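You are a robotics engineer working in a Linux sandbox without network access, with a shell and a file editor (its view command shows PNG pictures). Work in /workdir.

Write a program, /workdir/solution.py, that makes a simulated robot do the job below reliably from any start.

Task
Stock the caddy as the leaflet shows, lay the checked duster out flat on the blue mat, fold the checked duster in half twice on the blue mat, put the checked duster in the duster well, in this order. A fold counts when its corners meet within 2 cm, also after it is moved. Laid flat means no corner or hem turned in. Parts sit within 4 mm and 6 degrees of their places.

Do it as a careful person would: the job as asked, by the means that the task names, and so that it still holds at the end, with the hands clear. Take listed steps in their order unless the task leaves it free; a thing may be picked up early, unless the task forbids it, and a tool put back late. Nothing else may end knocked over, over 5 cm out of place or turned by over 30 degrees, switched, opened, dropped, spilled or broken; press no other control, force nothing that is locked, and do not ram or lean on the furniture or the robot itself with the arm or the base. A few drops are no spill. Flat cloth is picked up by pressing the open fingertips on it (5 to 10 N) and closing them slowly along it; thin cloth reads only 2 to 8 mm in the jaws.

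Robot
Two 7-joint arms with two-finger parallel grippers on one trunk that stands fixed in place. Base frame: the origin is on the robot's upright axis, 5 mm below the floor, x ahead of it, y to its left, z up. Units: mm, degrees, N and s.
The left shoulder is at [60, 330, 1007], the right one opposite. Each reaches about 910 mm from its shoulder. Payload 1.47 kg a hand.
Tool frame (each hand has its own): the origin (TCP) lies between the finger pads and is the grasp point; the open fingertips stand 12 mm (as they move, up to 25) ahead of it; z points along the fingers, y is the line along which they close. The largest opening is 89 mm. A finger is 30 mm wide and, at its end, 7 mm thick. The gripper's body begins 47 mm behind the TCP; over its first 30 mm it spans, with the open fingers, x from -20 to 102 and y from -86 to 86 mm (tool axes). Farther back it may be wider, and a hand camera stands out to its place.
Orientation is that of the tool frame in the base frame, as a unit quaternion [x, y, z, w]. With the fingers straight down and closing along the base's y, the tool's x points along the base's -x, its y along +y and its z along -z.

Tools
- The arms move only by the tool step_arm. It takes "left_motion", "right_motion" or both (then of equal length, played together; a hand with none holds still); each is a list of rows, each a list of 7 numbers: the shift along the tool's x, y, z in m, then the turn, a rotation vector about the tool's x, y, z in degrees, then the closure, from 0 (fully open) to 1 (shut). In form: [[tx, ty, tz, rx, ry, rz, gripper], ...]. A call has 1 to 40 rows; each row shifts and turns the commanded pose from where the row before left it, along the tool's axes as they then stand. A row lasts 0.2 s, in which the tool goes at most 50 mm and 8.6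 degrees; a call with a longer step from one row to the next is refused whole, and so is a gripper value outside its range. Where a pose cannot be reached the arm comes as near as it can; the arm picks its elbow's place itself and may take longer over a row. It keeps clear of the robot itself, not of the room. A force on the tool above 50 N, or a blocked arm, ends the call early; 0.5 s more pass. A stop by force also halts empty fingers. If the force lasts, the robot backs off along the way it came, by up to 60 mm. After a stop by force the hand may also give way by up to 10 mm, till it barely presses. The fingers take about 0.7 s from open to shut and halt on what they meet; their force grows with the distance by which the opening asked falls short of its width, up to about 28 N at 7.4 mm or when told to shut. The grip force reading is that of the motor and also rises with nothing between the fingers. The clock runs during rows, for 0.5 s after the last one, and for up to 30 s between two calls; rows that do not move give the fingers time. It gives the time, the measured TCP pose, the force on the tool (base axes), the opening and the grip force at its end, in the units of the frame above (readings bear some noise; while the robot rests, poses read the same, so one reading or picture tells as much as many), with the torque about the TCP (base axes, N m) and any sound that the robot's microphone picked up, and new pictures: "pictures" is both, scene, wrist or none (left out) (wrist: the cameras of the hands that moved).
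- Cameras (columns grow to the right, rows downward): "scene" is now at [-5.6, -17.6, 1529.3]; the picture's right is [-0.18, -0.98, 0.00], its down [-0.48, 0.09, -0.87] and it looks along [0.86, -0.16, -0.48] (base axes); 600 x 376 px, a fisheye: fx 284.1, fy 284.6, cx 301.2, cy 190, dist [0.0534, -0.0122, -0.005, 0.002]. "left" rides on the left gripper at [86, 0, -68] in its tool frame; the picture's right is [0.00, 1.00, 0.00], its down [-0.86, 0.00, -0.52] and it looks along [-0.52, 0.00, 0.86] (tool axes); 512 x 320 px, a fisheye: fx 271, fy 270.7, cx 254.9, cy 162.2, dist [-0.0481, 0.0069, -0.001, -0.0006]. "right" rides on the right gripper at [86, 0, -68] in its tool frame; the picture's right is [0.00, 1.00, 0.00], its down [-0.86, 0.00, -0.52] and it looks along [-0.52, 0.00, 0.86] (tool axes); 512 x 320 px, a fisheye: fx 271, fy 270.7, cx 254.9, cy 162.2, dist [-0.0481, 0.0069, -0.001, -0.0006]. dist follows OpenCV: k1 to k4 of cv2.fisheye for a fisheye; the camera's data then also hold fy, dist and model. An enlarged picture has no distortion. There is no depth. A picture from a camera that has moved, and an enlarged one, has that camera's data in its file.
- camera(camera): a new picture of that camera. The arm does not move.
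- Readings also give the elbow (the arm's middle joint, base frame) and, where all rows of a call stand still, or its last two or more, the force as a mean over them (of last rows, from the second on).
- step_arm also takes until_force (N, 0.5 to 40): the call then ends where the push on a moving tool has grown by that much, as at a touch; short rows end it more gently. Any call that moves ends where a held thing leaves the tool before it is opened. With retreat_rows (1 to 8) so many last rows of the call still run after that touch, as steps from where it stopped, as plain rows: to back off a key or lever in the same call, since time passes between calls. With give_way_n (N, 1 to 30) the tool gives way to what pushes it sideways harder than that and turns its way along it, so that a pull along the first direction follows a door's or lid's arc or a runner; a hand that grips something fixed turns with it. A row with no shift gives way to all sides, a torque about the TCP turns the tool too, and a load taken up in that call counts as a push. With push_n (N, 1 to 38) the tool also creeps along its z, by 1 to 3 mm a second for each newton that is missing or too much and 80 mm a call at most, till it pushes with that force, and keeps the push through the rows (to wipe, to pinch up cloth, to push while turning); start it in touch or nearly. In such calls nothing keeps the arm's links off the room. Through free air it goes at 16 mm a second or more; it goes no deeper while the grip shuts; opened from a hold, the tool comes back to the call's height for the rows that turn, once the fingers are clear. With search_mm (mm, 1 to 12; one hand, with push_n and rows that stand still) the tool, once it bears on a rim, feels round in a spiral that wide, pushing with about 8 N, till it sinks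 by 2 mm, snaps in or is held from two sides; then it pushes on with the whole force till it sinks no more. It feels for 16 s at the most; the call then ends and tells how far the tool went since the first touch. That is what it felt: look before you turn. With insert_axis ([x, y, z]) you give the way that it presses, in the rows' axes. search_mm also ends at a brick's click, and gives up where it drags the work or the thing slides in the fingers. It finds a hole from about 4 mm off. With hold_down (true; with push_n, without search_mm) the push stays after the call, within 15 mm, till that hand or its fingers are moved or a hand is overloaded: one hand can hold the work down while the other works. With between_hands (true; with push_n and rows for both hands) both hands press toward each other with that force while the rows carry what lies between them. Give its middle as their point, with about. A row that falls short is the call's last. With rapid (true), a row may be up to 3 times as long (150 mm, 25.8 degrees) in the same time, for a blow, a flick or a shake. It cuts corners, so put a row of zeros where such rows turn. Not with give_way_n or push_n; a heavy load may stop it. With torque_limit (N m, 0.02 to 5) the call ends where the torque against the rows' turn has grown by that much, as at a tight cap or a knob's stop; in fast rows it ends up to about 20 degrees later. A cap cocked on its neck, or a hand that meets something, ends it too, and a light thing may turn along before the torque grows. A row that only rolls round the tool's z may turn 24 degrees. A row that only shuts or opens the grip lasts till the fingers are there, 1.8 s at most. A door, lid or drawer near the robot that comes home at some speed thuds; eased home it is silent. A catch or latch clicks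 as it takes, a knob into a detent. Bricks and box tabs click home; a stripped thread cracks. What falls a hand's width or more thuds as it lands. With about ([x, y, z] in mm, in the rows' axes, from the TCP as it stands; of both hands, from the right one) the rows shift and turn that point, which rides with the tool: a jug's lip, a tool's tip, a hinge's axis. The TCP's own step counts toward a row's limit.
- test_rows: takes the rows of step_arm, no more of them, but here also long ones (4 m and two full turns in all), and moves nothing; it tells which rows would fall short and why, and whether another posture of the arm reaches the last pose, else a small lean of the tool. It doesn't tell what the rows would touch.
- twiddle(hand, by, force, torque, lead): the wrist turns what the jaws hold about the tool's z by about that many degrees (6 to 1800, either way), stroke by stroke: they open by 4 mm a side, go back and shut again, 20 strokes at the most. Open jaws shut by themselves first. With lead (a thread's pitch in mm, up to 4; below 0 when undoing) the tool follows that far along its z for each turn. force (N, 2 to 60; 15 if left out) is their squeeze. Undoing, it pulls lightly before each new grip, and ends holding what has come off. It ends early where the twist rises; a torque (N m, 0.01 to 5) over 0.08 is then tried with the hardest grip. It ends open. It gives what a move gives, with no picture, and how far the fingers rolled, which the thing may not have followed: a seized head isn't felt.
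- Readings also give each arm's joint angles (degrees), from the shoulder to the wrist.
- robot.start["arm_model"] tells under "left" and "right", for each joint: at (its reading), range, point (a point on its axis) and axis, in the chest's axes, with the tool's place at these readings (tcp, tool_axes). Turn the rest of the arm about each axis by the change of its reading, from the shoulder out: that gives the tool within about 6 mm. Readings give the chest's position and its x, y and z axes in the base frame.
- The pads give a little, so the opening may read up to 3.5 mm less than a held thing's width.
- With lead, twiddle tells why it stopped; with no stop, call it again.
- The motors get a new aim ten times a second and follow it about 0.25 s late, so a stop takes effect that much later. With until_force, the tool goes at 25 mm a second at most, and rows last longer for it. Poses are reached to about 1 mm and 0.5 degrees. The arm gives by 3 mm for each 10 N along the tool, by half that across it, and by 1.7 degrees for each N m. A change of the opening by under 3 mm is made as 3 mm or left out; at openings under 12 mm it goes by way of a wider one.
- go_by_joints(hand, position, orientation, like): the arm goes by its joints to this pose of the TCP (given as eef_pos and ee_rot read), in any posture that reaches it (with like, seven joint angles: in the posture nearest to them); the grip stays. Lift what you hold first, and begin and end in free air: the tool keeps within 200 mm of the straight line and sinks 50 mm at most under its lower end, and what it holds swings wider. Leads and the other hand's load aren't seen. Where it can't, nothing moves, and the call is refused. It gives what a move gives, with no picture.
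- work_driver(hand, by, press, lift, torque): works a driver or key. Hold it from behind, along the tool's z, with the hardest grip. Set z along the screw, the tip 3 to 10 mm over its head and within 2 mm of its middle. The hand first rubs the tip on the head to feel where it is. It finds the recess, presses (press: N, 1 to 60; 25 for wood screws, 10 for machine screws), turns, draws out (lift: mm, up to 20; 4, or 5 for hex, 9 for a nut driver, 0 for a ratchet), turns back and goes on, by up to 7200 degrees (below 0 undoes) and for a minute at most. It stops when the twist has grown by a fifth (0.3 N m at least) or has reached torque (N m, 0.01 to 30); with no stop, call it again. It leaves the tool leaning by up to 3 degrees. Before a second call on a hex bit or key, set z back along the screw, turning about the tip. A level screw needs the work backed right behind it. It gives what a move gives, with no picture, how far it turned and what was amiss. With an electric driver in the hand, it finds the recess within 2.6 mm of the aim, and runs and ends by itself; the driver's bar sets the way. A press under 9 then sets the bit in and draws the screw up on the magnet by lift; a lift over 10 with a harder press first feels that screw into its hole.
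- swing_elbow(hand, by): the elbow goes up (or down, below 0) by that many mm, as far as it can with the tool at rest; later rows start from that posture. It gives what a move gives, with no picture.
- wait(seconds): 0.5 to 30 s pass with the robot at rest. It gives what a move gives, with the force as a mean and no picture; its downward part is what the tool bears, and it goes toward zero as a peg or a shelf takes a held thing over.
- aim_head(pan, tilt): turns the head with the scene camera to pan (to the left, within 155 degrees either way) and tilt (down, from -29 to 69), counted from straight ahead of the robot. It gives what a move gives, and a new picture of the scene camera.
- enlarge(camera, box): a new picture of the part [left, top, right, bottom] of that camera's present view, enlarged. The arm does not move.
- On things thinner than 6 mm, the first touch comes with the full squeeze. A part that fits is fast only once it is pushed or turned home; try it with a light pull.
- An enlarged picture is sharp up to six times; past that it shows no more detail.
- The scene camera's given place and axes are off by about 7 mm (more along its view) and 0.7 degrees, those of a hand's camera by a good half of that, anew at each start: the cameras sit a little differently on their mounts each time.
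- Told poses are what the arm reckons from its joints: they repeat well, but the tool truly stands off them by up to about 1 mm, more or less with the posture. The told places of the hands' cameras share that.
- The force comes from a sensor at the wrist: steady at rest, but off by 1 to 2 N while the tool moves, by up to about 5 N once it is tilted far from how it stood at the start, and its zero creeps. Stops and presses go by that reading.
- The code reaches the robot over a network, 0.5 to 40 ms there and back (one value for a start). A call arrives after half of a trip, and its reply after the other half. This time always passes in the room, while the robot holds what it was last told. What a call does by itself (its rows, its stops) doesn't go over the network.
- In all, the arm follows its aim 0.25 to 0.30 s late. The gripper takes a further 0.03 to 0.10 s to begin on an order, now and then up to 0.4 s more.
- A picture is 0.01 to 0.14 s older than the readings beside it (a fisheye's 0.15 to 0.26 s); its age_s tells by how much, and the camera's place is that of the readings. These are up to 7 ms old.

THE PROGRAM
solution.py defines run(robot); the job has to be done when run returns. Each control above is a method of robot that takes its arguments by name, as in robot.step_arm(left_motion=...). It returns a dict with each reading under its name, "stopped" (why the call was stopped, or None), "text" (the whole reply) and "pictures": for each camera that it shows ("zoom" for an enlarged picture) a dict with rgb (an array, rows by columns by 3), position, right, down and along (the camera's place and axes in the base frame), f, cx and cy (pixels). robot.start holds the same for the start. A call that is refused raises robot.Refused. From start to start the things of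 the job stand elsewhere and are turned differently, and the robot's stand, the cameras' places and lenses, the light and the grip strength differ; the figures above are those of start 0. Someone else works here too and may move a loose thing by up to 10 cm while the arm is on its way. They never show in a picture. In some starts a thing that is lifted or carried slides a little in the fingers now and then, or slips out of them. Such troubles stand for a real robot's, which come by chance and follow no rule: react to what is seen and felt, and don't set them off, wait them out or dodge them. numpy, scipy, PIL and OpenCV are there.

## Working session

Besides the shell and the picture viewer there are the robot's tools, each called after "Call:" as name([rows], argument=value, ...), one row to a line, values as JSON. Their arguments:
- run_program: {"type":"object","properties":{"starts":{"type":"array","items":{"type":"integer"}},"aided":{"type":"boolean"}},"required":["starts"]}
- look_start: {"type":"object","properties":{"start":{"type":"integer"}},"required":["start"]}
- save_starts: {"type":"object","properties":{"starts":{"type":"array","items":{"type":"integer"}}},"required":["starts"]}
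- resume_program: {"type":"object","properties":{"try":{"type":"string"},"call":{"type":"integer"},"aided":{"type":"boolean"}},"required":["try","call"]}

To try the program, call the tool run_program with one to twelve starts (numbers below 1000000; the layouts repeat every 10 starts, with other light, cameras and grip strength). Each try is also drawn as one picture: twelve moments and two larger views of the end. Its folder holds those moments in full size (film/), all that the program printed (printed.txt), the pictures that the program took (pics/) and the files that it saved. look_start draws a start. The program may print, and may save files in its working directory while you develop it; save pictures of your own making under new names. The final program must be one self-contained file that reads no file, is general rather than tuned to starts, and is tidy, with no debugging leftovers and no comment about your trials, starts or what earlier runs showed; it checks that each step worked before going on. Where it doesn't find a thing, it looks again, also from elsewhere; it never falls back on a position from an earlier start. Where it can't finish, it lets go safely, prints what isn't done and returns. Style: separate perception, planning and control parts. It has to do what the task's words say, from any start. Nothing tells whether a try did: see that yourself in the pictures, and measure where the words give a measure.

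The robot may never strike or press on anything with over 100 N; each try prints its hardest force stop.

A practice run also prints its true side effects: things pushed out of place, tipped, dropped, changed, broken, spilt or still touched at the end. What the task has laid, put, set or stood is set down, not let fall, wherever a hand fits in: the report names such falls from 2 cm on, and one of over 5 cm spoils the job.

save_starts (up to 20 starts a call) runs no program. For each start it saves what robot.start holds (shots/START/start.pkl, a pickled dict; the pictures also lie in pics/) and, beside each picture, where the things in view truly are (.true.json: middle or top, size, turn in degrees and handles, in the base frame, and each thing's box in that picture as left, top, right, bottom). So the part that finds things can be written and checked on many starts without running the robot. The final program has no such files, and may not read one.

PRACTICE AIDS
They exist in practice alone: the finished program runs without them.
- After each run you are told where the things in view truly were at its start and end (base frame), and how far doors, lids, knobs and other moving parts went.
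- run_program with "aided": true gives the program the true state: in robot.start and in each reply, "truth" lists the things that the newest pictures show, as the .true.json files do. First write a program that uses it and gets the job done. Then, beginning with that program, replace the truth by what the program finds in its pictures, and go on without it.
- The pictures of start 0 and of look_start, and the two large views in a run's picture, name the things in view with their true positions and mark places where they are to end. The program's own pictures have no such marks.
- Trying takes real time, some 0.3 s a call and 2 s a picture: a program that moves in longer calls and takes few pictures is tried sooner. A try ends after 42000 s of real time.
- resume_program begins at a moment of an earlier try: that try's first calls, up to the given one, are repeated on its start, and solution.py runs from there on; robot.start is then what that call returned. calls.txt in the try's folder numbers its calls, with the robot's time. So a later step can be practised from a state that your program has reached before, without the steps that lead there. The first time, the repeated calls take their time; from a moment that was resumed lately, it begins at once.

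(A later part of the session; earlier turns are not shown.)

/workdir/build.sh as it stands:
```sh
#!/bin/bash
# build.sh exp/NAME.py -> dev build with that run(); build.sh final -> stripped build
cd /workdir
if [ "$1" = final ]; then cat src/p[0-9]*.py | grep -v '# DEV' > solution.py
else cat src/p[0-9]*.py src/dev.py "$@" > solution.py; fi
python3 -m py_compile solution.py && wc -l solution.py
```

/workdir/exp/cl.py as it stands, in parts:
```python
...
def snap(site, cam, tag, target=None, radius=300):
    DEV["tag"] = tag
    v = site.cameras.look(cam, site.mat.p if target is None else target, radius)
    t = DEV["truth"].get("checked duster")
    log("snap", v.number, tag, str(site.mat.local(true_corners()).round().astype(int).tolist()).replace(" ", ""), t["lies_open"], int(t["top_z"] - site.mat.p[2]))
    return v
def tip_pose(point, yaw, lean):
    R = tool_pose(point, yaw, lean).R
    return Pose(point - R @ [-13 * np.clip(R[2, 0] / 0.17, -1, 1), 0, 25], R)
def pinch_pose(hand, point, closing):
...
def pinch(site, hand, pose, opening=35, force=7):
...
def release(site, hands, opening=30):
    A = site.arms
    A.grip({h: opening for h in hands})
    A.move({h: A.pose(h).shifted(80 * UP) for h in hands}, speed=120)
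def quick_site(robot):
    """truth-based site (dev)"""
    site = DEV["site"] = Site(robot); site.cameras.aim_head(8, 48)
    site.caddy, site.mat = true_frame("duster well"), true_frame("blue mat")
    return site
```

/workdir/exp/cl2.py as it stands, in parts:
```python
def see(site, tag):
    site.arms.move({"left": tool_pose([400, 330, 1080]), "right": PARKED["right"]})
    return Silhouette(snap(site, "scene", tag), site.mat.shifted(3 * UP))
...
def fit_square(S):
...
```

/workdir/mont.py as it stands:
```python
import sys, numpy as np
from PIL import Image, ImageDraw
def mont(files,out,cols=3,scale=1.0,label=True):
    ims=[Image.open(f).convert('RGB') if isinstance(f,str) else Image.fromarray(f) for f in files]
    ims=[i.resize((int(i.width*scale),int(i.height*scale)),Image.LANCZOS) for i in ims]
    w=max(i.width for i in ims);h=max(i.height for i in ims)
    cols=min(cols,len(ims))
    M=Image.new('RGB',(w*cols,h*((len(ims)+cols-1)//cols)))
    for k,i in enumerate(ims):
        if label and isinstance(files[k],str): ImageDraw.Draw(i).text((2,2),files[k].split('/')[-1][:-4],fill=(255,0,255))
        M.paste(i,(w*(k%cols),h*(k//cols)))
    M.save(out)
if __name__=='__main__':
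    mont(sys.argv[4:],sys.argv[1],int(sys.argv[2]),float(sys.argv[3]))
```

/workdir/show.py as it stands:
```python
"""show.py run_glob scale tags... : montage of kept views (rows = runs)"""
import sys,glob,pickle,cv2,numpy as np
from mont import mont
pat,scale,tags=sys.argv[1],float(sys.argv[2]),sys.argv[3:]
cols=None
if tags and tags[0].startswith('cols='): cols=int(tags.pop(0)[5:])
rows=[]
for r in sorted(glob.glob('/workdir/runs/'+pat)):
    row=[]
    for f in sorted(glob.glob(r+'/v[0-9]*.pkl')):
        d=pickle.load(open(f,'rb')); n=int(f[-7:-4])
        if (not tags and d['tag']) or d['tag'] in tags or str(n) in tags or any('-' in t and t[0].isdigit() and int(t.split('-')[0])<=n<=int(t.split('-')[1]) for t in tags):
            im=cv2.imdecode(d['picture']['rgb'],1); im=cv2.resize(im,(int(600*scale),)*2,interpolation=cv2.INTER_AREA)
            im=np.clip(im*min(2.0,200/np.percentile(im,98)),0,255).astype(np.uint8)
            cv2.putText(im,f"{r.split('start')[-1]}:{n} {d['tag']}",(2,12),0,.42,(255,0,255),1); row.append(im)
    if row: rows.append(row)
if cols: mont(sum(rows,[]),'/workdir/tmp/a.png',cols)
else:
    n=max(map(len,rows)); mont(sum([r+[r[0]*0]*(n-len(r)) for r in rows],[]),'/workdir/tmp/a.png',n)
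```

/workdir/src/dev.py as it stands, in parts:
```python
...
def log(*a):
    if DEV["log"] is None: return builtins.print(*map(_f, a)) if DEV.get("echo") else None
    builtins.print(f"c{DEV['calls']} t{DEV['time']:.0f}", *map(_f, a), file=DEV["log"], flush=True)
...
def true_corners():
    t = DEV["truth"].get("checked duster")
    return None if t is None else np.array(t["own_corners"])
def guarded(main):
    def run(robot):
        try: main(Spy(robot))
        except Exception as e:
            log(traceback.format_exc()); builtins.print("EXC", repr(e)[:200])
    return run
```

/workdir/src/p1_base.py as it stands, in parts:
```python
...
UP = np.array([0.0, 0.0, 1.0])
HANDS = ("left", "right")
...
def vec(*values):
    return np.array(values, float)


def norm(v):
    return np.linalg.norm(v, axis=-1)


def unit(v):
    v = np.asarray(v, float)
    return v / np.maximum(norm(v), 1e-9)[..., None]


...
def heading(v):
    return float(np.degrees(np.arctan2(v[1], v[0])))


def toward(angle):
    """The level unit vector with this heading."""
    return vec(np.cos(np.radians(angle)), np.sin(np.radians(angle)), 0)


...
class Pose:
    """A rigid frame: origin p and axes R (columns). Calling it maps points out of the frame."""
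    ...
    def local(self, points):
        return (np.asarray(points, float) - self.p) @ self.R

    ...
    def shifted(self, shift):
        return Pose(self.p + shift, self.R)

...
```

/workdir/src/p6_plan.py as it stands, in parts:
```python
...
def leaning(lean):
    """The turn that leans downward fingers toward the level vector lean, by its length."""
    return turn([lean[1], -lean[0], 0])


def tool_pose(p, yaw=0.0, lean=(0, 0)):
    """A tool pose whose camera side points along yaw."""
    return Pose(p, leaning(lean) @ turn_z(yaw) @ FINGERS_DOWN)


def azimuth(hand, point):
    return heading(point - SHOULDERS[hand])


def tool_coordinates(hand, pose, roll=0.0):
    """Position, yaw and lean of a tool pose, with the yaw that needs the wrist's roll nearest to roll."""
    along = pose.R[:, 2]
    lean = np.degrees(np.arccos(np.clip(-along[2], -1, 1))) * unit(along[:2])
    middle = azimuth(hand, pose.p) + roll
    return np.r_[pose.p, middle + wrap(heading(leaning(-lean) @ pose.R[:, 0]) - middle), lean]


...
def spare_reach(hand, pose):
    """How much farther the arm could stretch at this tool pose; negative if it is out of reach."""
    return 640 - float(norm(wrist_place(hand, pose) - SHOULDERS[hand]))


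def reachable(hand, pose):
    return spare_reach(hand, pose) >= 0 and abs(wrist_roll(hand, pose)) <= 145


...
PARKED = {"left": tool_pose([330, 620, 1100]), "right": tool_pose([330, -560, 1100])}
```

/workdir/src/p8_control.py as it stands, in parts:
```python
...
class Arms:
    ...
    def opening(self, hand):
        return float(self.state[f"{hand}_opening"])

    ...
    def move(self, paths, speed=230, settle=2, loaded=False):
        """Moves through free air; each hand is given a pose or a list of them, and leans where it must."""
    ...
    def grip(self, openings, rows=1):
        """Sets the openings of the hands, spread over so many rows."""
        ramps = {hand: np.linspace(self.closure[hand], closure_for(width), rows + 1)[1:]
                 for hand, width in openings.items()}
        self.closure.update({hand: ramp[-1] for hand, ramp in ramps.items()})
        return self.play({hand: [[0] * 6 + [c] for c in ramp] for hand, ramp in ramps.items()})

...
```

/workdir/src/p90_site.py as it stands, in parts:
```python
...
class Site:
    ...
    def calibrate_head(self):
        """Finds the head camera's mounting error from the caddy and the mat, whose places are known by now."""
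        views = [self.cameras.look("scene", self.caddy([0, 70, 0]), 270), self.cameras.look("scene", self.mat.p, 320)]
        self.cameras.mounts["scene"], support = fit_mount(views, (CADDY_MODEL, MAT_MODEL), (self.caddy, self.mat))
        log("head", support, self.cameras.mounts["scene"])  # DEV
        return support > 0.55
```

View /workdir/tmp/a.png

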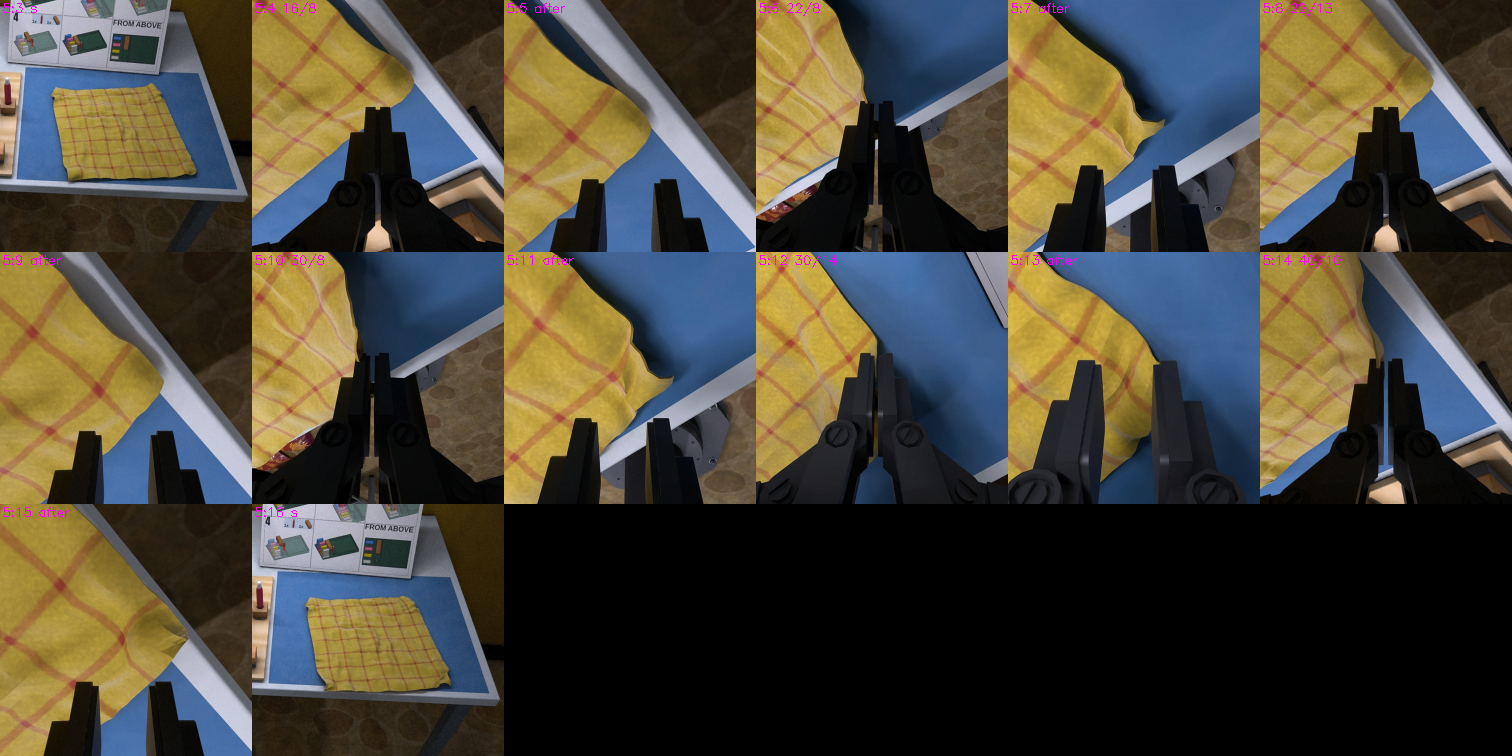

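```bash
cd /workdir
cat > exp/cl3.py <<'E'
def corner_near(site, p):
    K = true_corners(); return K[norm(K - p).argmin()]
def tip_take(site, hand, c, d, opening=30, inset=6):
    p = c + inset * d; p[2] = site.mat.p[2]
    pose = pinch_pose(hand, p, heading(d))
    pinch(site, hand, pose, opening)
    return pose.local(p), tool_coordinates(hand, pose)
def carry_pose(hand, hold, point):
    at, co = hold
    R0 = tool_pose(point, co[3], co[4:]).R
    for a in range(0, 80, 2):
        R = leaning(a * toward(azimuth(hand, point))) @ R0
        pose = Pose(point - R @ at, R)
        if spare_reach(hand, pose) > 0: break
    return pose
def fold(site, jobs, low=5):
    A = site.arms; paths = {}
    for h, (a, d, b, *opt) in jobs.items():
        hold = tip_take(site, h, a, d, *opt); L = norm(b - a); a = vec(*a[:2], site.mat.p[2]); b = vec(*b[:2], site.mat.p[2] + low)
        paths[h] = [carry_pose(h, hold, a + (b - a) * t + [0, 0, z * L]) for t, z in ((.12, .2), (.38, .38), (.62, .38), (.9, .15), (1, 0))]
    A.move(paths, speed=100)
    snap(site, "scene", "down"); log([A.opening(h) for h in jobs])
    A.grip({h: 14 for h in jobs})
    A.move({h: A.pose(h).shifted(70 * UP) for h in jobs}, speed=100)
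    for h in jobs: snap(site, h, "after", jobs[h][2], 90)
E
cat > exp/e8.py <<'E'
def main(robot):
    site = quick_site(robot); A = site.arms; M = site.mat; X, Y = M.R[:, 0], M.R[:, 1]
    A.move({h: A.pose(h).shifted(100 * UP) for h in HANDS}, speed=100)
    A.move(PARKED); site.calibrate_head()
    S = see(site, "s"); Q = fit_square(S); K = [corner_near(site, q) for q in Q]; D = unit(Q.mean(0) - Q)
    fold(site, {"left": (K[2], D[2], K[3]), "right": (K[1], D[1], K[0])})
    S = see(site, "s"); Q = fit_square(S); log(M.local(Q)); u, v = unit(Q[1] - Q[0]), unit(Q[3] - Q[0])
    fold(site, {"right": (Q[1], unit(v - u), Q[2], 36, 10), "left": (corner_near(site, Q[0]), unit(u + v), corner_near(site, Q[3]), 36, 8)}, 8)
    S = see(site, "s")
run = guarded(main)
E
./build.sh exp/cl.py exp/cl2.py exp/cl3.py exp/e8.py
```

```text
1298 solution.py
```

Call:
resume_program(try="015_start5", call=134, aided=true)

```text
start 5: the program ran to its end; ended at 361 s after 30 calls; force stops 0; side effects: none; picture: runs/017_start5/film.png
truly, at the start (base frame, mm): chalk carton middle [503.0, 570.0, 793.0], turned -85.0 degrees; chalk carton middle [510.0, 482.0, 793.0], turned -85.0 degrees; chalk carton middle [518.0, 395.0, 793.0], turned -85.0 degrees; chalk carton middle [525.0, 307.0, 793.0], turned -85.0 degrees; board rubber middle [534.0, 188.0, 768.0], turned 5.0 degrees; chalk holder middle [691.0, 150.0, 802.0], turned -85.0 degrees; checked duster middle [763.0, -131.0, 754.0], its own corners [[708.0, -100.0, 740.0], [682.0, -174.0, 755.0], [863.0, -171.0, 740.0], [773.0, -61.0, 740.0]], 29% lying open; blue mat top [700.0, -124.0, 739.0], turned -85.0 degrees; duster well top [698.0, 306.0, 755.0], turned -85.0 degrees; caddy kit board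 middle [645.0, 373.0, 757.0], turned -85.0 degrees; blackboard caddy middle [693.0, 377.0, 768.0], turned -85.0 degrees
truly, at the end (base frame, mm): chalk carton middle [503.0, 570.0, 793.0], turned -85.0 degrees; chalk carton middle [510.0, 482.0, 793.0], turned -85.0 degrees; chalk carton middle [525.0, 307.0, 793.0], turned -85.0 degrees; board rubber middle [534.0, 188.0, 768.0], turned 5.0 degrees; chalk holder middle [691.0, 150.0, 802.0], turned -85.0 degrees; checked duster middle [592.0, -151.0, 743.0], its own corners [[515.0, -24.0, 740.0], [572.0, -298.0, 740.0], [554.0, -299.0, 752.0], [486.0, -40.0, 750.0]], 52% lying open; blue mat top [700.0, -124.0, 739.0], turned -85.0 degrees; duster well top [698.0, 306.0, 755.0], turned -85.0 degrees; blackboard set leaflet middle [977.0, -27.0, 872.0], turned -90.0 degrees
EXC Trouble('the left hand fell short of its aim')
```

```bash
cd /workdir; cat runs/017_start5/log.txt | cut -c1-200; python3 show.py '017*' .55 cols=5
```

```text
c7 t303 head 0.96 [ 5.6  0.4  2.3 -0.7 -0.4  0. ]
c9 t306 snap 3 s [[-187,129,1],[-159,-152,1],[120,-103,3],[84,160,13]] 0.94 14
c13 t325 pinch left [-32.  13.  -8.] 2.09 op 2.70
c17 t335 pinch right [57. 13. 21.] 2.25 op 1.90
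c18 t340    off left [507.1 -15.3 771.5 -32.4  12.7  -8. ] 6.07 0.62 211.82 [35.00 27.60 2.90 120.50 -7.50 16.80 11.60] 
c18 t340    off right [ 555.7 -288.   772.2   57.4   13.5   21.1] 5.36 0.67 271.95 [-44.10 27.20 44.20 133.90 15.90 14.90 -77.90] 
c19 t340 snap 4 down [[-180,130,1],[-151,-147,1],[-159,-146,5],[-185,123,17]] 0.44 19
c19 t340 [4.10 2.40]
c21 t344    off left [505.  -23.  846.4 -33.   12.9  -9.5] 7.72 1.64 209.47 [34.30 19.00 3.80 119.60 -6.30 26.80 10.60] 
c21 t344    off right [ 553.7 -279.6  844.1   58.3   12.8   22.2] 7.61 1.47 269.30 [-51.00 15.10 51.30 132.90 21.90 26.20 -78.20] 
c22 t344 snap 5 after [[-183,128,1],[-158,-148,1],[-176,-146,13],[-214,117,9]] 0.52 19
c23 t344 snap 6 after [[-183,128,1],[-158,-148,1],[-176,-146,13],[-214,117,9]] 0.52 19
c25 t347 snap 7 s [[-183,128,1],[-158,-148,1],[-176,-146,13],[-214,117,9]] 0.52 19
c25 t347 [[-189.9 -156.4    3. ]
 [ -25.8 -145.1    3. ]
 [ -56.8  149.5    3. ]
 [-200.8  126.8    3. ]]
c29 t357 pinch right [53.  0.  0.] 2.50 op 0.00
c30 t361    off left [ 544.7 -280.8  776.9  -36.9   16.   -12. ] 133.77 5.39 13.01 [41.50 40.30 11.30 79.40 -15.70 44.60 26.40] 
c30 t361 Traceback (most recent call last):
  File "solution.py", line 1146, in run
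    try: main(Spy(robot))
         ~~~~^^^^^^^^^^^^
  File "solution.py", line 1296, in main
    fold(site, {"right": (Q[1], unit(v - u), Q[2], 36, 10), "left": (corner_near(site, Q[0]), unit(u + v), corner_near(site, Q[3]), 36, 8)}, 8)
    ~~~~^^^^^^^^^^^^^^^^^^^^^^^^^^^^^^^^^^^^^^^^^^^^^^^^^^^^^^^^^^^^^^^^^^^^^^^^^^^^^^^^^^^^^^^^^^^^^^^^^^^^^^^^^^^^^^^^^^^^^^^^^^^^^^^^^^^^^^^
  File "solution.py", line 1282, in fold
    hold = tip_take(site, h, a, d, *opt); L = norm(b - a); a = vec(*a[:2], site.mat.p[2]); b = vec(*b[:2], site.mat.p[2] + low)
  File "solution.py", line 1269, in tip_take
    pinch(site, hand, pose, opening)
    ~~~~~^^^^^^^^^^^^^^^^^^^^^^^^^^^
  File "solution.py", line 1182, in pinch
    A.move({hand: [pose.shifted(90 * UP), pose.shifted(10 * UP)]})
    ~~~~~~^^^^^^^^^^^^^^^^^^^^^^^^^^^^^^^^^^^^^^^^^^^^^^^^^^^^^^^^
  File "solution.py", line 992, in move
    raise Trouble(f"the {hand} hand fell short of its aim")
<run_path>.Trouble: the left hand fell short of its aim
```

View /workdir/tmp/a.png

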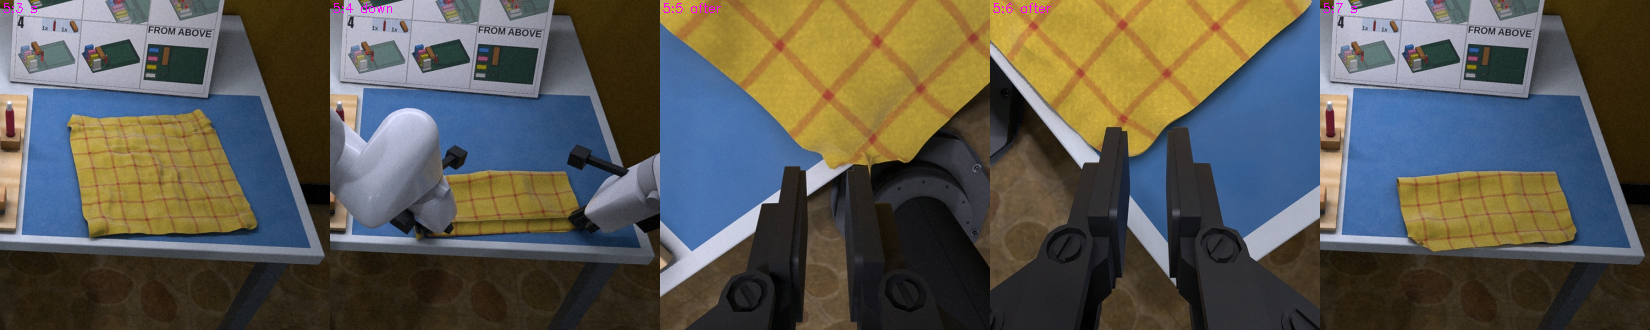

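```bash
cd /workdir && sed -i 's/def fold(site, jobs, low=5):/def fold(site, jobs, low=5, short=17):/; s/hold = tip_take(site, h, a, d, \*opt); L = norm(b - a);/hold = tip_take(site, h, a, d, *opt); b = b - short * unit(b - a); L = norm(b - a);/' exp/cl3.py && cat > exp/e8.py <<'E'
def main(robot):
    site = quick_site(robot); A = site.arms; M = site.mat; X, Y = M.R[:, 0], M.R[:, 1]
    A.move({h: A.pose(h).shifted(100 * UP) for h in HANDS}, speed=100)
    A.move(PARKED); site.calibrate_head()
    S = see(site, "s"); Q = fit_square(S); K = [corner_near(site, q) for q in Q]; D = unit(Q.mean(0) - Q)
    fold(site, {"right": (K[1], D[1], K[2]), "left": (K[0], D[0], K[3])})
    S = see(site, "s"); Q = fit_square(S); log(M.local(Q)); u, v = unit(Q[1] - Q[0]), unit(Q[3] - Q[0])
    fold(site, {"right": ((Q[1] + Q[2]) / 2, -u, (Q[0] + Q[3]) / 2, 36, 8)}, 8)
    S = see(site, "s")
run = guarded(main)
E
./build.sh exp/cl.py exp/cl2.py exp/cl3.py exp/e8.py
```

```text
1298 solution.py
```

Call:
resume_program(try="015_start5", call=134, aided=true)

```text
start 5: the program ran to its end; ended at 365 s after 36 calls; force stops 0; side effects: none; picture: runs/018_start5/film.png
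truly, at the start (base frame, mm): chalk carton middle [503.0, 570.0, 793.0], turned -85.0 degrees; chalk carton middle [510.0, 482.0, 793.0], turned -85.0 degrees; chalk carton middle [518.0, 395.0, 793.0], turned -85.0 degrees; chalk carton middle [525.0, 307.0, 793.0], turned -85.0 degrees; board rubber middle [534.0, 188.0, 768.0], turned 5.0 degrees; chalk holder middle [691.0, 150.0, 802.0], turned -85.0 degrees; checked duster middle [763.0, -131.0, 754.0], its own corners [[708.0, -100.0, 740.0], [682.0, -174.0, 755.0], [863.0, -171.0, 740.0], [773.0, -61.0, 740.0]], 29% lying open; blue mat top [700.0, -124.0, 739.0], turned -85.0 degrees; duster well top [698.0, 306.0, 755.0], turned -85.0 degrees; caddy kit board middle [645.0, 373.0, 757.0], turned -85.0 degrees; blackboard caddy middle [693.0, 377.0, 768.0], turned -85.0 degrees
truly, at the end (base frame, mm): chalk carton middle [503.0, 570.0, 793.0], turned -85.0 degrees; chalk carton middle [510.0, 482.0, 793.0], turned -85.0 degrees; chalk carton middle [518.0, 395.0, 793.0], turned -85.0 degrees; chalk carton middle [525.0, 307.0, 793.0], turned -85.0 degrees; board rubber middle [534.0, 188.0, 768.0], turned 5.0 degrees; chalk holder middle [691.0, 150.0, 802.0], turned -85.0 degrees; checked duster middle [578.0, -61.0, 749.0], its own corners [[511.0, -9.0, 740.0], [528.0, 16.0, 758.0], [562.0, -22.0, 753.0], [633.0, 8.0, 740.0]], 26% lying open; blue mat top [700.0, -124.0, 739.0], turned -85.0 degrees; duster well top [698.0, 306.0, 755.0], turned -85.0 degrees; caddy kit board middle [645.0, 373.0, 757.0], turned -85.0 degrees; blackboard caddy middle [693.0, 377.0, 768.0], turned -85.0 degrees
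```

```bash
cd /workdir; cat runs/018_start5/log.txt | cut -c1-200 | head -30; python3 show.py '018*' .55 cols=5
```

```text
c7 t303 head 0.96 [ 5.7  0.4  2.3 -0.7 -0.4  0. ]
c9 t306 snap 3 s [[-187,129,1],[-159,-152,1],[120,-103,3],[84,160,13]] 0.94 14
c13 t317 pinch right [57. 13. 21.] 2.35 op 1.90
c17 t326 pinch left [-34.  21. -14.] 2.65 op 1.90
c19 t331 snap 4 down [[-189,123,1],[-176,94,4],[86,143,6],[85,151,7]] 0.41 25
c19 t331 [1.90 1.90]
c22 t334 snap 5 after [[-188,124,1],[-176,92,5],[97,127,21],[88,146,10]] 0.42 30
c23 t334 snap 6 after [[-188,124,1],[-176,92,5],[97,127,21],[88,146,10]] 0.42 30
c25 t338 snap 7 s [[-188,124,1],[-176,92,5],[97,126,21],[88,146,10]] 0.42 30
c25 t338 [[-177.1   -1.7    3. ]
 [ 116.1   23.4    3. ]
 [  92.7  146.4    3. ]
 [-195.7  121.     3. ]]
c29 t354 pinch right [70. 10. 28.] 3.05 op 2.40
c31 t358 snap 8 down [[-178,131,1],[-159,154,19],[-131,116,17],[-56,136,1]] 0.26 34
c31 t358 [2.40]
c34 t361 snap 9 after [[-178,131,1],[-159,154,19],[-129,114,14],[-55,137,1]] 0.26 40
c36 t365 snap 10 s [[-178,131,1],[-159,154,19],[-129,114,14],[-55,137,1]] 0.26 40
```

View /workdir/tmp/a.png

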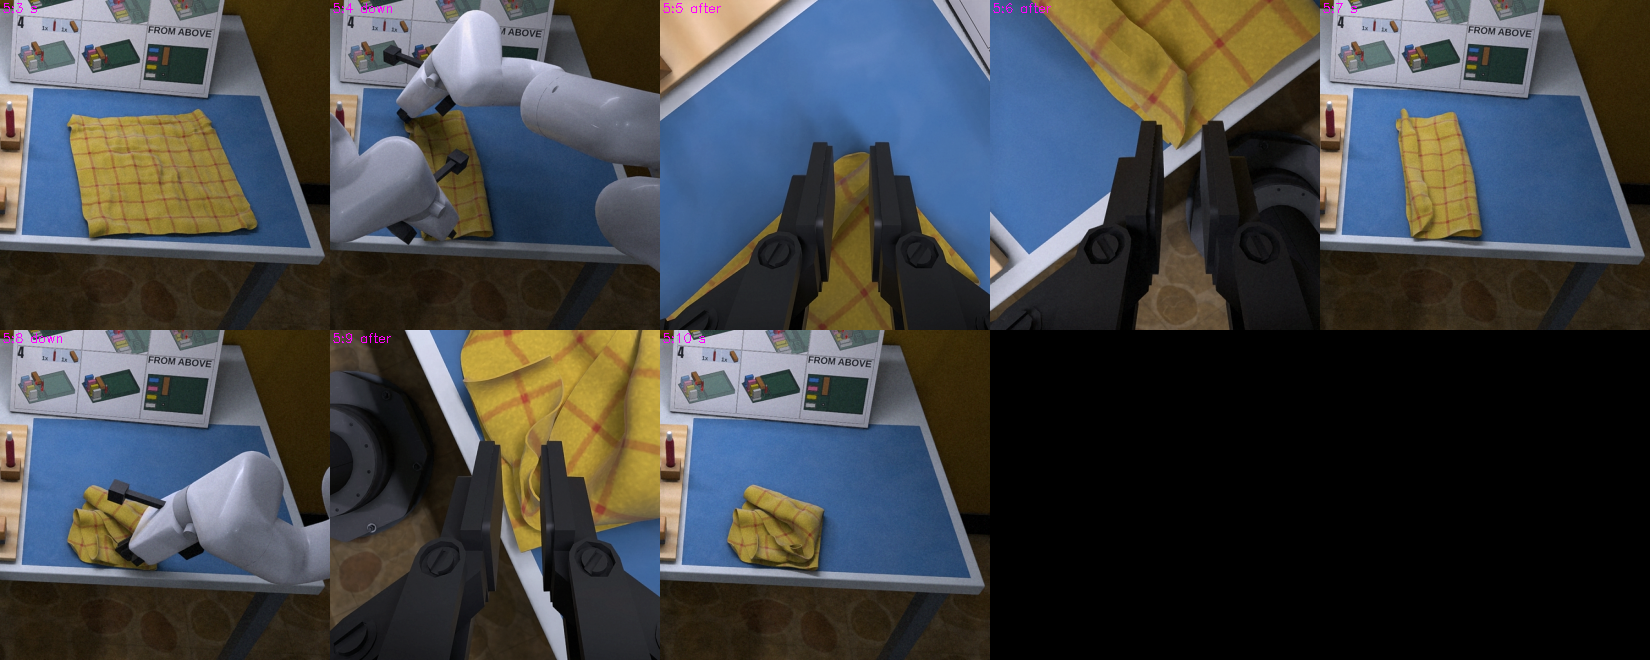

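```bash
cd /workdir
cat > exp/cl3.py <<'E'
def corner_near(site, p):
    K = true_corners(); return K[norm(K - p).argmin()]
def tip_take(site, hand, c, d, yaw, tilt=None, opening=30, inset=6):
    p = c + inset * d; p[2] = site.mat.p[2]
    for t in ([tilt] if tilt is not None else sorted(range(-48, 49, 3), key=abs)):
        pose = tip_pose(p, yaw, t * toward(yaw))
        if reachable(hand, pose): break
    pinch(site, hand, pose, opening)
    return pose.local(p), tool_coordinates(hand, pose)
def carry_pose(hand, hold, point, spin=0):
    at, co = hold
    R0 = tool_pose(point, co[3] + spin, co[4:]).R
    for a in range(0, 80, 2):
        R = leaning(a * toward(azimuth(hand, point))) @ R0
        pose = Pose(point - R @ at, R)
        if spare_reach(hand, pose) > 0: break
    return pose
def fold(site, jobs, low=5, short=0):
    A = site.arms; paths = {}
    for h, (a, d, b, *opt) in jobs.items():
        hold = tip_take(site, h, a, d, *opt); b = b - short * unit(b - a); L = norm(b - a); a = vec(*a[:2], site.mat.p[2]); b = vec(*b[:2], site.mat.p[2] + low)
        paths[h] = [carry_pose(h, hold, a + (b - a) * t + [0, 0, z * L]) for t, z in ((.12, .17), (.35, .3), (.5, .28), (.8, .06), (.95, .025), (1, 0))]
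    A.move(paths, speed=80, settle=3)
    snap(site, "scene", "down"); log([A.opening(h) for h in jobs])
    A.grip({h: 14 for h in jobs})
    A.move({h: A.pose(h).shifted(70 * UP) for h in jobs}, speed=100)
    for h in jobs: snap(site, h, "after", jobs[h][2], 90)
E
cat > exp/e8.py <<'E'
def main(robot):
    site = quick_site(robot); A = site.arms; M = site.mat; X, Y = M.R[:, 0], M.R[:, 1]
    A.move({h: A.pose(h).shifted(100 * UP) for h in HANDS}, speed=100)
    A.move(PARKED); site.calibrate_head()
    S = see(site, "s"); Q = fit_square(S); K = [corner_near(site, q) for q in Q]; D = unit(Q.mean(0) - Q)
    fold(site, {"right": (K[1], D[1], K[2], 20), "left": (K[0], D[0], K[3], -40, 45)})
    S = see(site, "s"); Q = fit_square(S); log(M.local(Q)); u, v = unit(Q[1] - Q[0]), unit(Q[3] - Q[0])
    fold(site, {"right": (Q[1], unit(v - u), Q[0], 5, None, 36, 14), "left": (corner_near(site, Q[2]), unit(-u - v), corner_near(site, Q[3]), -20, None, 40, 10)}, 10)
    S = see(site, "s")
run = guarded(main)
E
./build.sh exp/cl.py exp/cl2.py exp/cl3.py exp/e8.py
```

```text
1300 solution.py
```

Call:
resume_program(try="015_start5", call=134, aided=true)

```text
start 5: the program ran to its end; ended at 358 s after 30 calls; force stops 0; side effects: chalk cloth is still touched; picture: runs/019_start5/film.png
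truly, at the start (base frame, mm): chalk carton middle [503.0, 570.0, 793.0], turned -85.0 degrees; chalk carton middle [510.0, 482.0, 793.0], turned -85.0 degrees; chalk carton middle [518.0, 395.0, 793.0], turned -85.0 degrees; chalk carton middle [525.0, 307.0, 793.0], turned -85.0 degrees; board rubber middle [534.0, 188.0, 768.0], turned 5.0 degrees; chalk holder middle [691.0, 150.0, 802.0], turned -85.0 degrees; checked duster middle [763.0, -131.0, 754.0], its own corners [[708.0, -100.0, 740.0], [682.0, -174.0, 755.0], [863.0, -171.0, 740.0], [773.0, -61.0, 740.0]], 29% lying open; blue mat top [700.0, -124.0, 739.0], turned -85.0 degrees; duster well top [698.0, 306.0, 755.0], turned -85.0 degrees; caddy kit board middle [645.0, 373.0, 757.0], turned -85.0 degrees; blackboard caddy middle [693.0, 377.0, 768.0], turned -85.0 degrees
truly, at the end (base frame, mm): chalk carton middle [503.0, 570.0, 793.0], turned -85.0 degrees; chalk carton middle [510.0, 482.0, 793.0], turned -85.0 degrees; chalk carton middle [525.0, 307.0, 793.0], turned -85.0 degrees; board rubber middle [534.0, 188.0, 768.0], turned 5.0 degrees; chalk holder middle [691.0, 150.0, 802.0], turned -85.0 degrees; checked duster middle [636.0, -25.0, 745.0], its own corners [[495.0, 35.0, 740.0], [503.0, -20.0, 744.0], [776.0, 30.0, 763.0], [777.0, 42.0, 751.0]], 45% lying open; blue mat top [700.0, -124.0, 739.0], turned -85.0 degrees; duster well top [698.0, 306.0, 755.0], turned -85.0 degrees; blackboard set leaflet middle [977.0, -27.0, 872.0], turned -90.0 degrees; caddy kit board middle [645.0, 373.0, 757.0], turned -85.0 degrees; blackboard caddy middle [693.0, 377.0, 768.0], turned -85.0 degrees
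EXC Trouble('the left hand fell short of its aim')
```

```bash
cd /workdir; cat runs/019_start5/log.txt | cut -c1-200 | head -30; python3 show.py '019*' .55 cols=5
```

```text
c7 t303 head 0.96 [ 5.6  0.4  2.3 -0.7 -0.4  0. ]
c9 t306 snap 3 s [[-187,129,1],[-159,-152,1],[120,-103,3],[84,160,13]] 0.94 14
c13 t322 pinch right [20. 17.  6.] 2.11 op 1.90
c17 t332 pinch left [-40.  34. -29.] 3.23 op 1.90
c19 t337 snap 4 down [[-193,174,1],[-191,124,4],[86,161,5],[84,172,9]] 0.45 22
c19 t337 [1.90 1.90]
c22 t340 snap 5 after [[-191,175,1],[-190,120,5],[86,153,24],[84,169,11]] 0.44 26
c23 t340 snap 6 after [[-191,175,1],[-190,120,5],[86,153,24],[84,169,11]] 0.44 27
c25 t345 snap 7 s [[-191,175,1],[-190,120,5],[86,153,24],[84,169,11]] 0.44 26
c25 t345 [[-197.    42.3    3. ]
 [  96.7   41.     3. ]
 [  83.4  168.7    3. ]
 [-197.   172.5    3. ]]
c29 t356 pinch right [ 5. 15.  1.] 1.59 op 0.00
c30 t358    off left [768.3  42.3 776.5 -20.   14.1  -5.1] 253.49 10.00 12.70 [29.50 67.90 -74.00 31.20 -111.60 -92.20 167.70] 
c30 t358 Traceback (most recent call last):
  File "solution.py", line 1146, in run
    try: main(Spy(robot))
         ~~~~^^^^^^^^^^^^
  File "solution.py", line 1298, in main
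    fold(site, {"right": (Q[1], unit(v - u), Q[0], 5, None, 36, 14), "left": (corner_near(site, Q[2]), unit(-u - v), corner_near(site, Q[3]), -20, None, 40, 10)}, 10)
    ~~~~^^^^^^^^^^^^^^^^^^^^^^^^^^^^^^^^^^^^^^^^^^^^^^^^^^^^^^^^^^^^^^^^^^^^^^^^^^^^^^^^^^^^^^^^^^^^^^^^^^^^^^^^^^^^^^^^^^^^^^^^^^^^^^^^^^^^^^^^^^^^^^^^^^^^^^^^^^^^^^
  File "solution.py", line 1284, in fold
    hold = tip_take(site, h, a, d, *opt); b = b - short * unit(b - a); L = norm(b - a); a = vec(*a[:2], site.mat.p[2]); b = vec(*b[:2], site.mat.p[2] + low)
  File "solution.py", line 1271, in tip_take
    pinch(site, hand, pose, opening)
    ~~~~~^^^^^^^^^^^^^^^^^^^^^^^^^^^
  File "solution.py", line 1182, in pinch
    A.move({hand: [pose.shifted(90 * UP), pose.shifted(10 * UP)]})
    ~~~~~~^^^^^^^^^^^^^^^^^^^^^^^^^^^^^^^^^^^^^^^^^^^^^^^^^^^^^^^^
```

View /workdir/tmp/a.png

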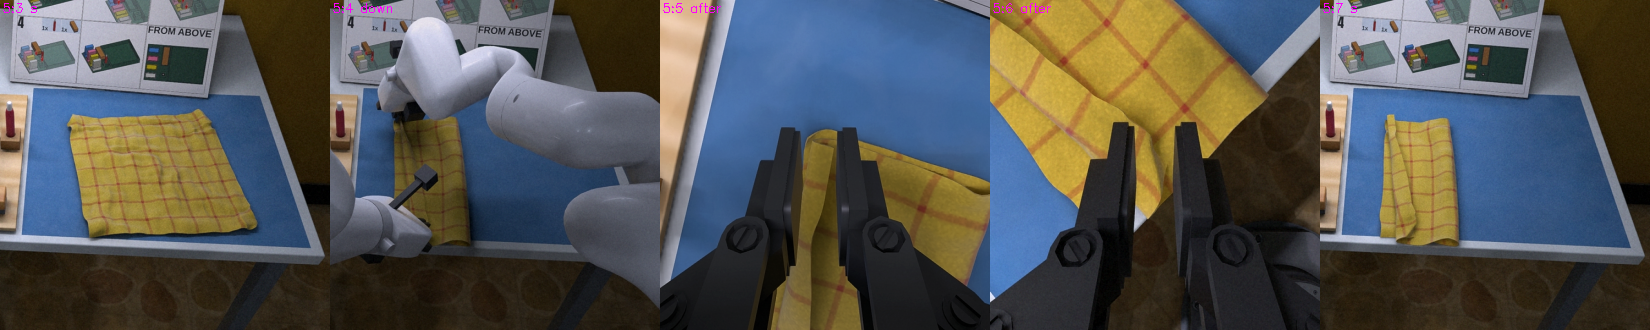

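```bash
cd /workdir
cat > exp/cl3.py <<'E'
def corner_near(site, p):
    K = true_corners(); return K[norm(K - p).argmin()]
def tip_take(site, hand, c, d, yaw, tilt=None, opening=30, inset=2):
    p = c + inset * d; p[2] = site.mat.p[2]
    for t in ([tilt] if tilt is not None else sorted(range(-48, 49, 3), key=abs)):
        pose = tip_pose(p, yaw, t * toward(yaw))
        if reachable(hand, pose): break
    pinch(site, hand, pose, opening)
    return pose.local(p), yaw
def carry_pose(hand, hold, point, spin=0, lean=(0, 0)):
    at, yaw = hold
    R0 = tool_pose(point, yaw + spin, lean).R
    for a in range(0, 80, 2):
        R = leaning(a * toward(azimuth(hand, point))) @ R0
        pose = Pose(point - R @ at, R)
        if spare_reach(hand, pose) > 0: break
    return pose
def fold(site, jobs, path, film=False):
    """jobs: hand -> (from, inward, to, spin, yaw, tilt, opening, inset); path: (share or mm short, height, spin share)"""
    A = site.arms; paths = {}
    for h, (a, d, b, spin, *opt) in jobs.items():
        hold = tip_take(site, h, a, d, *opt); a = vec(*a[:2], site.mat.p[2]); b = vec(*b[:2], site.mat.p[2]); u = unit(b - a)
        paths[h] = [carry_pose(h, hold, (a + s * u if s > 0 else b + s * u) + z * UP, spin * k) for s, z, k in path]
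    if film:
        for i in range(1, len(path)):
            A.move({h: p[i if i > 1 else 0:i + 1] for h, p in paths.items()}, speed=90)
            snap(site, "scene", "way", A.pose("left")([0, 0, 25]) + [40, -30, -20], 110)
    else:
        A.move(paths, speed=90, settle=3); snap(site, "scene", "down")
    log([A.opening(h) for h in jobs])
    A.grip({h: 14 for h in jobs})
    A.move({h: A.pose(h).shifted(70 * UP) for h in jobs}, speed=100)
    for h in jobs: snap(site, h, "after", jobs[h][2], 90)
E
cat > exp/e8.py <<'E'
def main(robot):
    site = quick_site(robot); A = site.arms; M = site.mat; X, Y = M.R[:, 0], M.R[:, 1]
    A.move({h: A.pose(h).shifted(100 * UP) for h in HANDS}, speed=100)
    site.cameras.mounts["scene"] = vec(5.6, .4, 2.3, -.7, -.4, 0)
    S = see(site, "s"); Q = fit_square(S); K = [corner_near(site, q) for q in Q]; D = unit(Q.mean(0) - Q)
    fold(site, {"right": (K[1], D[1], K[2], -90, 50), "left": (K[0], D[0], K[3], 90, -35)},
         ((30, 55, .15), (110, 110, .55), (-110, 105, .85), (-45, 50, 1), (-15, 28, 1), (-5, 8, 1)), True)
    S = see(site, "s")
run = guarded(main)
E
./build.sh exp/cl.py exp/cl2.py exp/cl3.py exp/e8.py
```

```text
1305 solution.py
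```

Call:
resume_program(try="015_start5", call=134, aided=true)

```text
start 5: the program ran to its end; ended at 326 s after 15 calls; force stops 0; side effects: chalk cloth is still touched; picture: runs/020_start5/film.png
truly, at the start (base frame, mm): chalk carton middle [503.0, 570.0, 793.0], turned -85.0 degrees; chalk carton middle [510.0, 482.0, 793.0], turned -85.0 degrees; chalk carton middle [518.0, 395.0, 793.0], turned -85.0 degrees; chalk carton middle [525.0, 307.0, 793.0], turned -85.0 degrees; board rubber middle [534.0, 188.0, 768.0], turned 5.0 degrees; chalk holder middle [691.0, 150.0, 802.0], turned -85.0 degrees; checked duster middle [763.0, -131.0, 754.0], its own corners [[708.0, -100.0, 740.0], [682.0, -174.0, 755.0], [863.0, -171.0, 740.0], [773.0, -61.0, 740.0]], 29% lying open; blue mat top [700.0, -124.0, 739.0], turned -85.0 degrees; duster well top [698.0, 306.0, 755.0], turned -85.0 degrees; caddy kit board middle [645.0, 373.0, 757.0], turned -85.0 degrees; blackboard caddy middle [693.0, 377.0, 768.0], turned -85.0 degrees
truly, at the end (base frame, mm): chalk carton middle [503.0, 570.0, 793.0], turned -85.0 degrees; chalk carton middle [510.0, 482.0, 793.0], turned -85.0 degrees; chalk carton middle [518.0, 395.0, 793.0], turned -85.0 degrees; chalk carton middle [525.0, 307.0, 793.0], turned -85.0 degrees; board rubber middle [534.0, 188.0, 768.0], turned 5.0 degrees; chalk holder middle [691.0, 150.0, 802.0], turned -85.0 degrees; checked duster middle [666.0, -115.0, 766.0], its own corners [[513.0, -22.0, 740.0], [548.0, -214.0, 817.0], [811.0, -143.0, 824.0], [779.0, 24.0, 752.0]], 66% lying open; blue mat top [700.0, -124.0, 739.0], turned -85.0 degrees; blackboard set leaflet middle [977.0, -27.0, 872.0],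 turned -90.0 degrees
EXC Trouble('the right hand fell short of its aim')
```

```bash
cd /workdir; cat runs/020_start5/log.txt | cut -c1-200 | head -30; python3 show.py '020*' .55 cols=5
```

```text
c6 t303 snap 1 s [[-187,129,1],[-159,-152,1],[120,-103,3],[84,160,13]] 0.94 14
c10 t312 pinch right [50. 15. 18.] 2.27 op 1.90
c14 t323 pinch left [-35.  17. -12.] 2.50 op 1.10
c15 t326    off right [ 809.6 -111.   876.6    0.5   17.3    5.1] 38.85 15.92 2.52 [-8.10 80.20 78.70 41.30 -80.60 73.60 16.70] 
c15 t326 Traceback (most recent call last):
  File "solution.py", line 1146, in run
    try: main(Spy(robot))
         ~~~~^^^^^^^^^^^^
  File "solution.py", line 1302, in main
    fold(site, {"right": (K[1], D[1], K[2], -90, 50), "left": (K[0], D[0], K[3], 90, -35)},
    ~~~~^^^^^^^^^^^^^^^^^^^^^^^^^^^^^^^^^^^^^^^^^^^^^^^^^^^^^^^^^^^^^^^^^^^^^^^^^^^^^^^^^^^
         ((30, 55, .15), (110, 110, .55), (-110, 105, .85), (-45, 50, 1), (-15, 28, 1), (-5, 8, 1)), True)
         ^^^^^^^^^^^^^^^^^^^^^^^^^^^^^^^^^^^^^^^^^^^^^^^^^^^^^^^^^^^^^^^^^^^^^^^^^^^^^^^^^^^^^^^^^^^^^^^^^
  File "solution.py", line 1289, in fold
    A.move({h: p[i if i > 1 else 0:i + 1] for h, p in paths.items()}, speed=90)
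    ~~~~~~^^^^^^^^^^^^^^^^^^^^^^^^^^^^^^^^^^^^^^^^^^^^^^^^^^^^^^^^^^^^^^^^^^^^^
  File "solution.py", line 992, in move
    raise Trouble(f"the {hand} hand fell short of its aim")
<run_path>.Trouble: the right hand fell short of its aim
```

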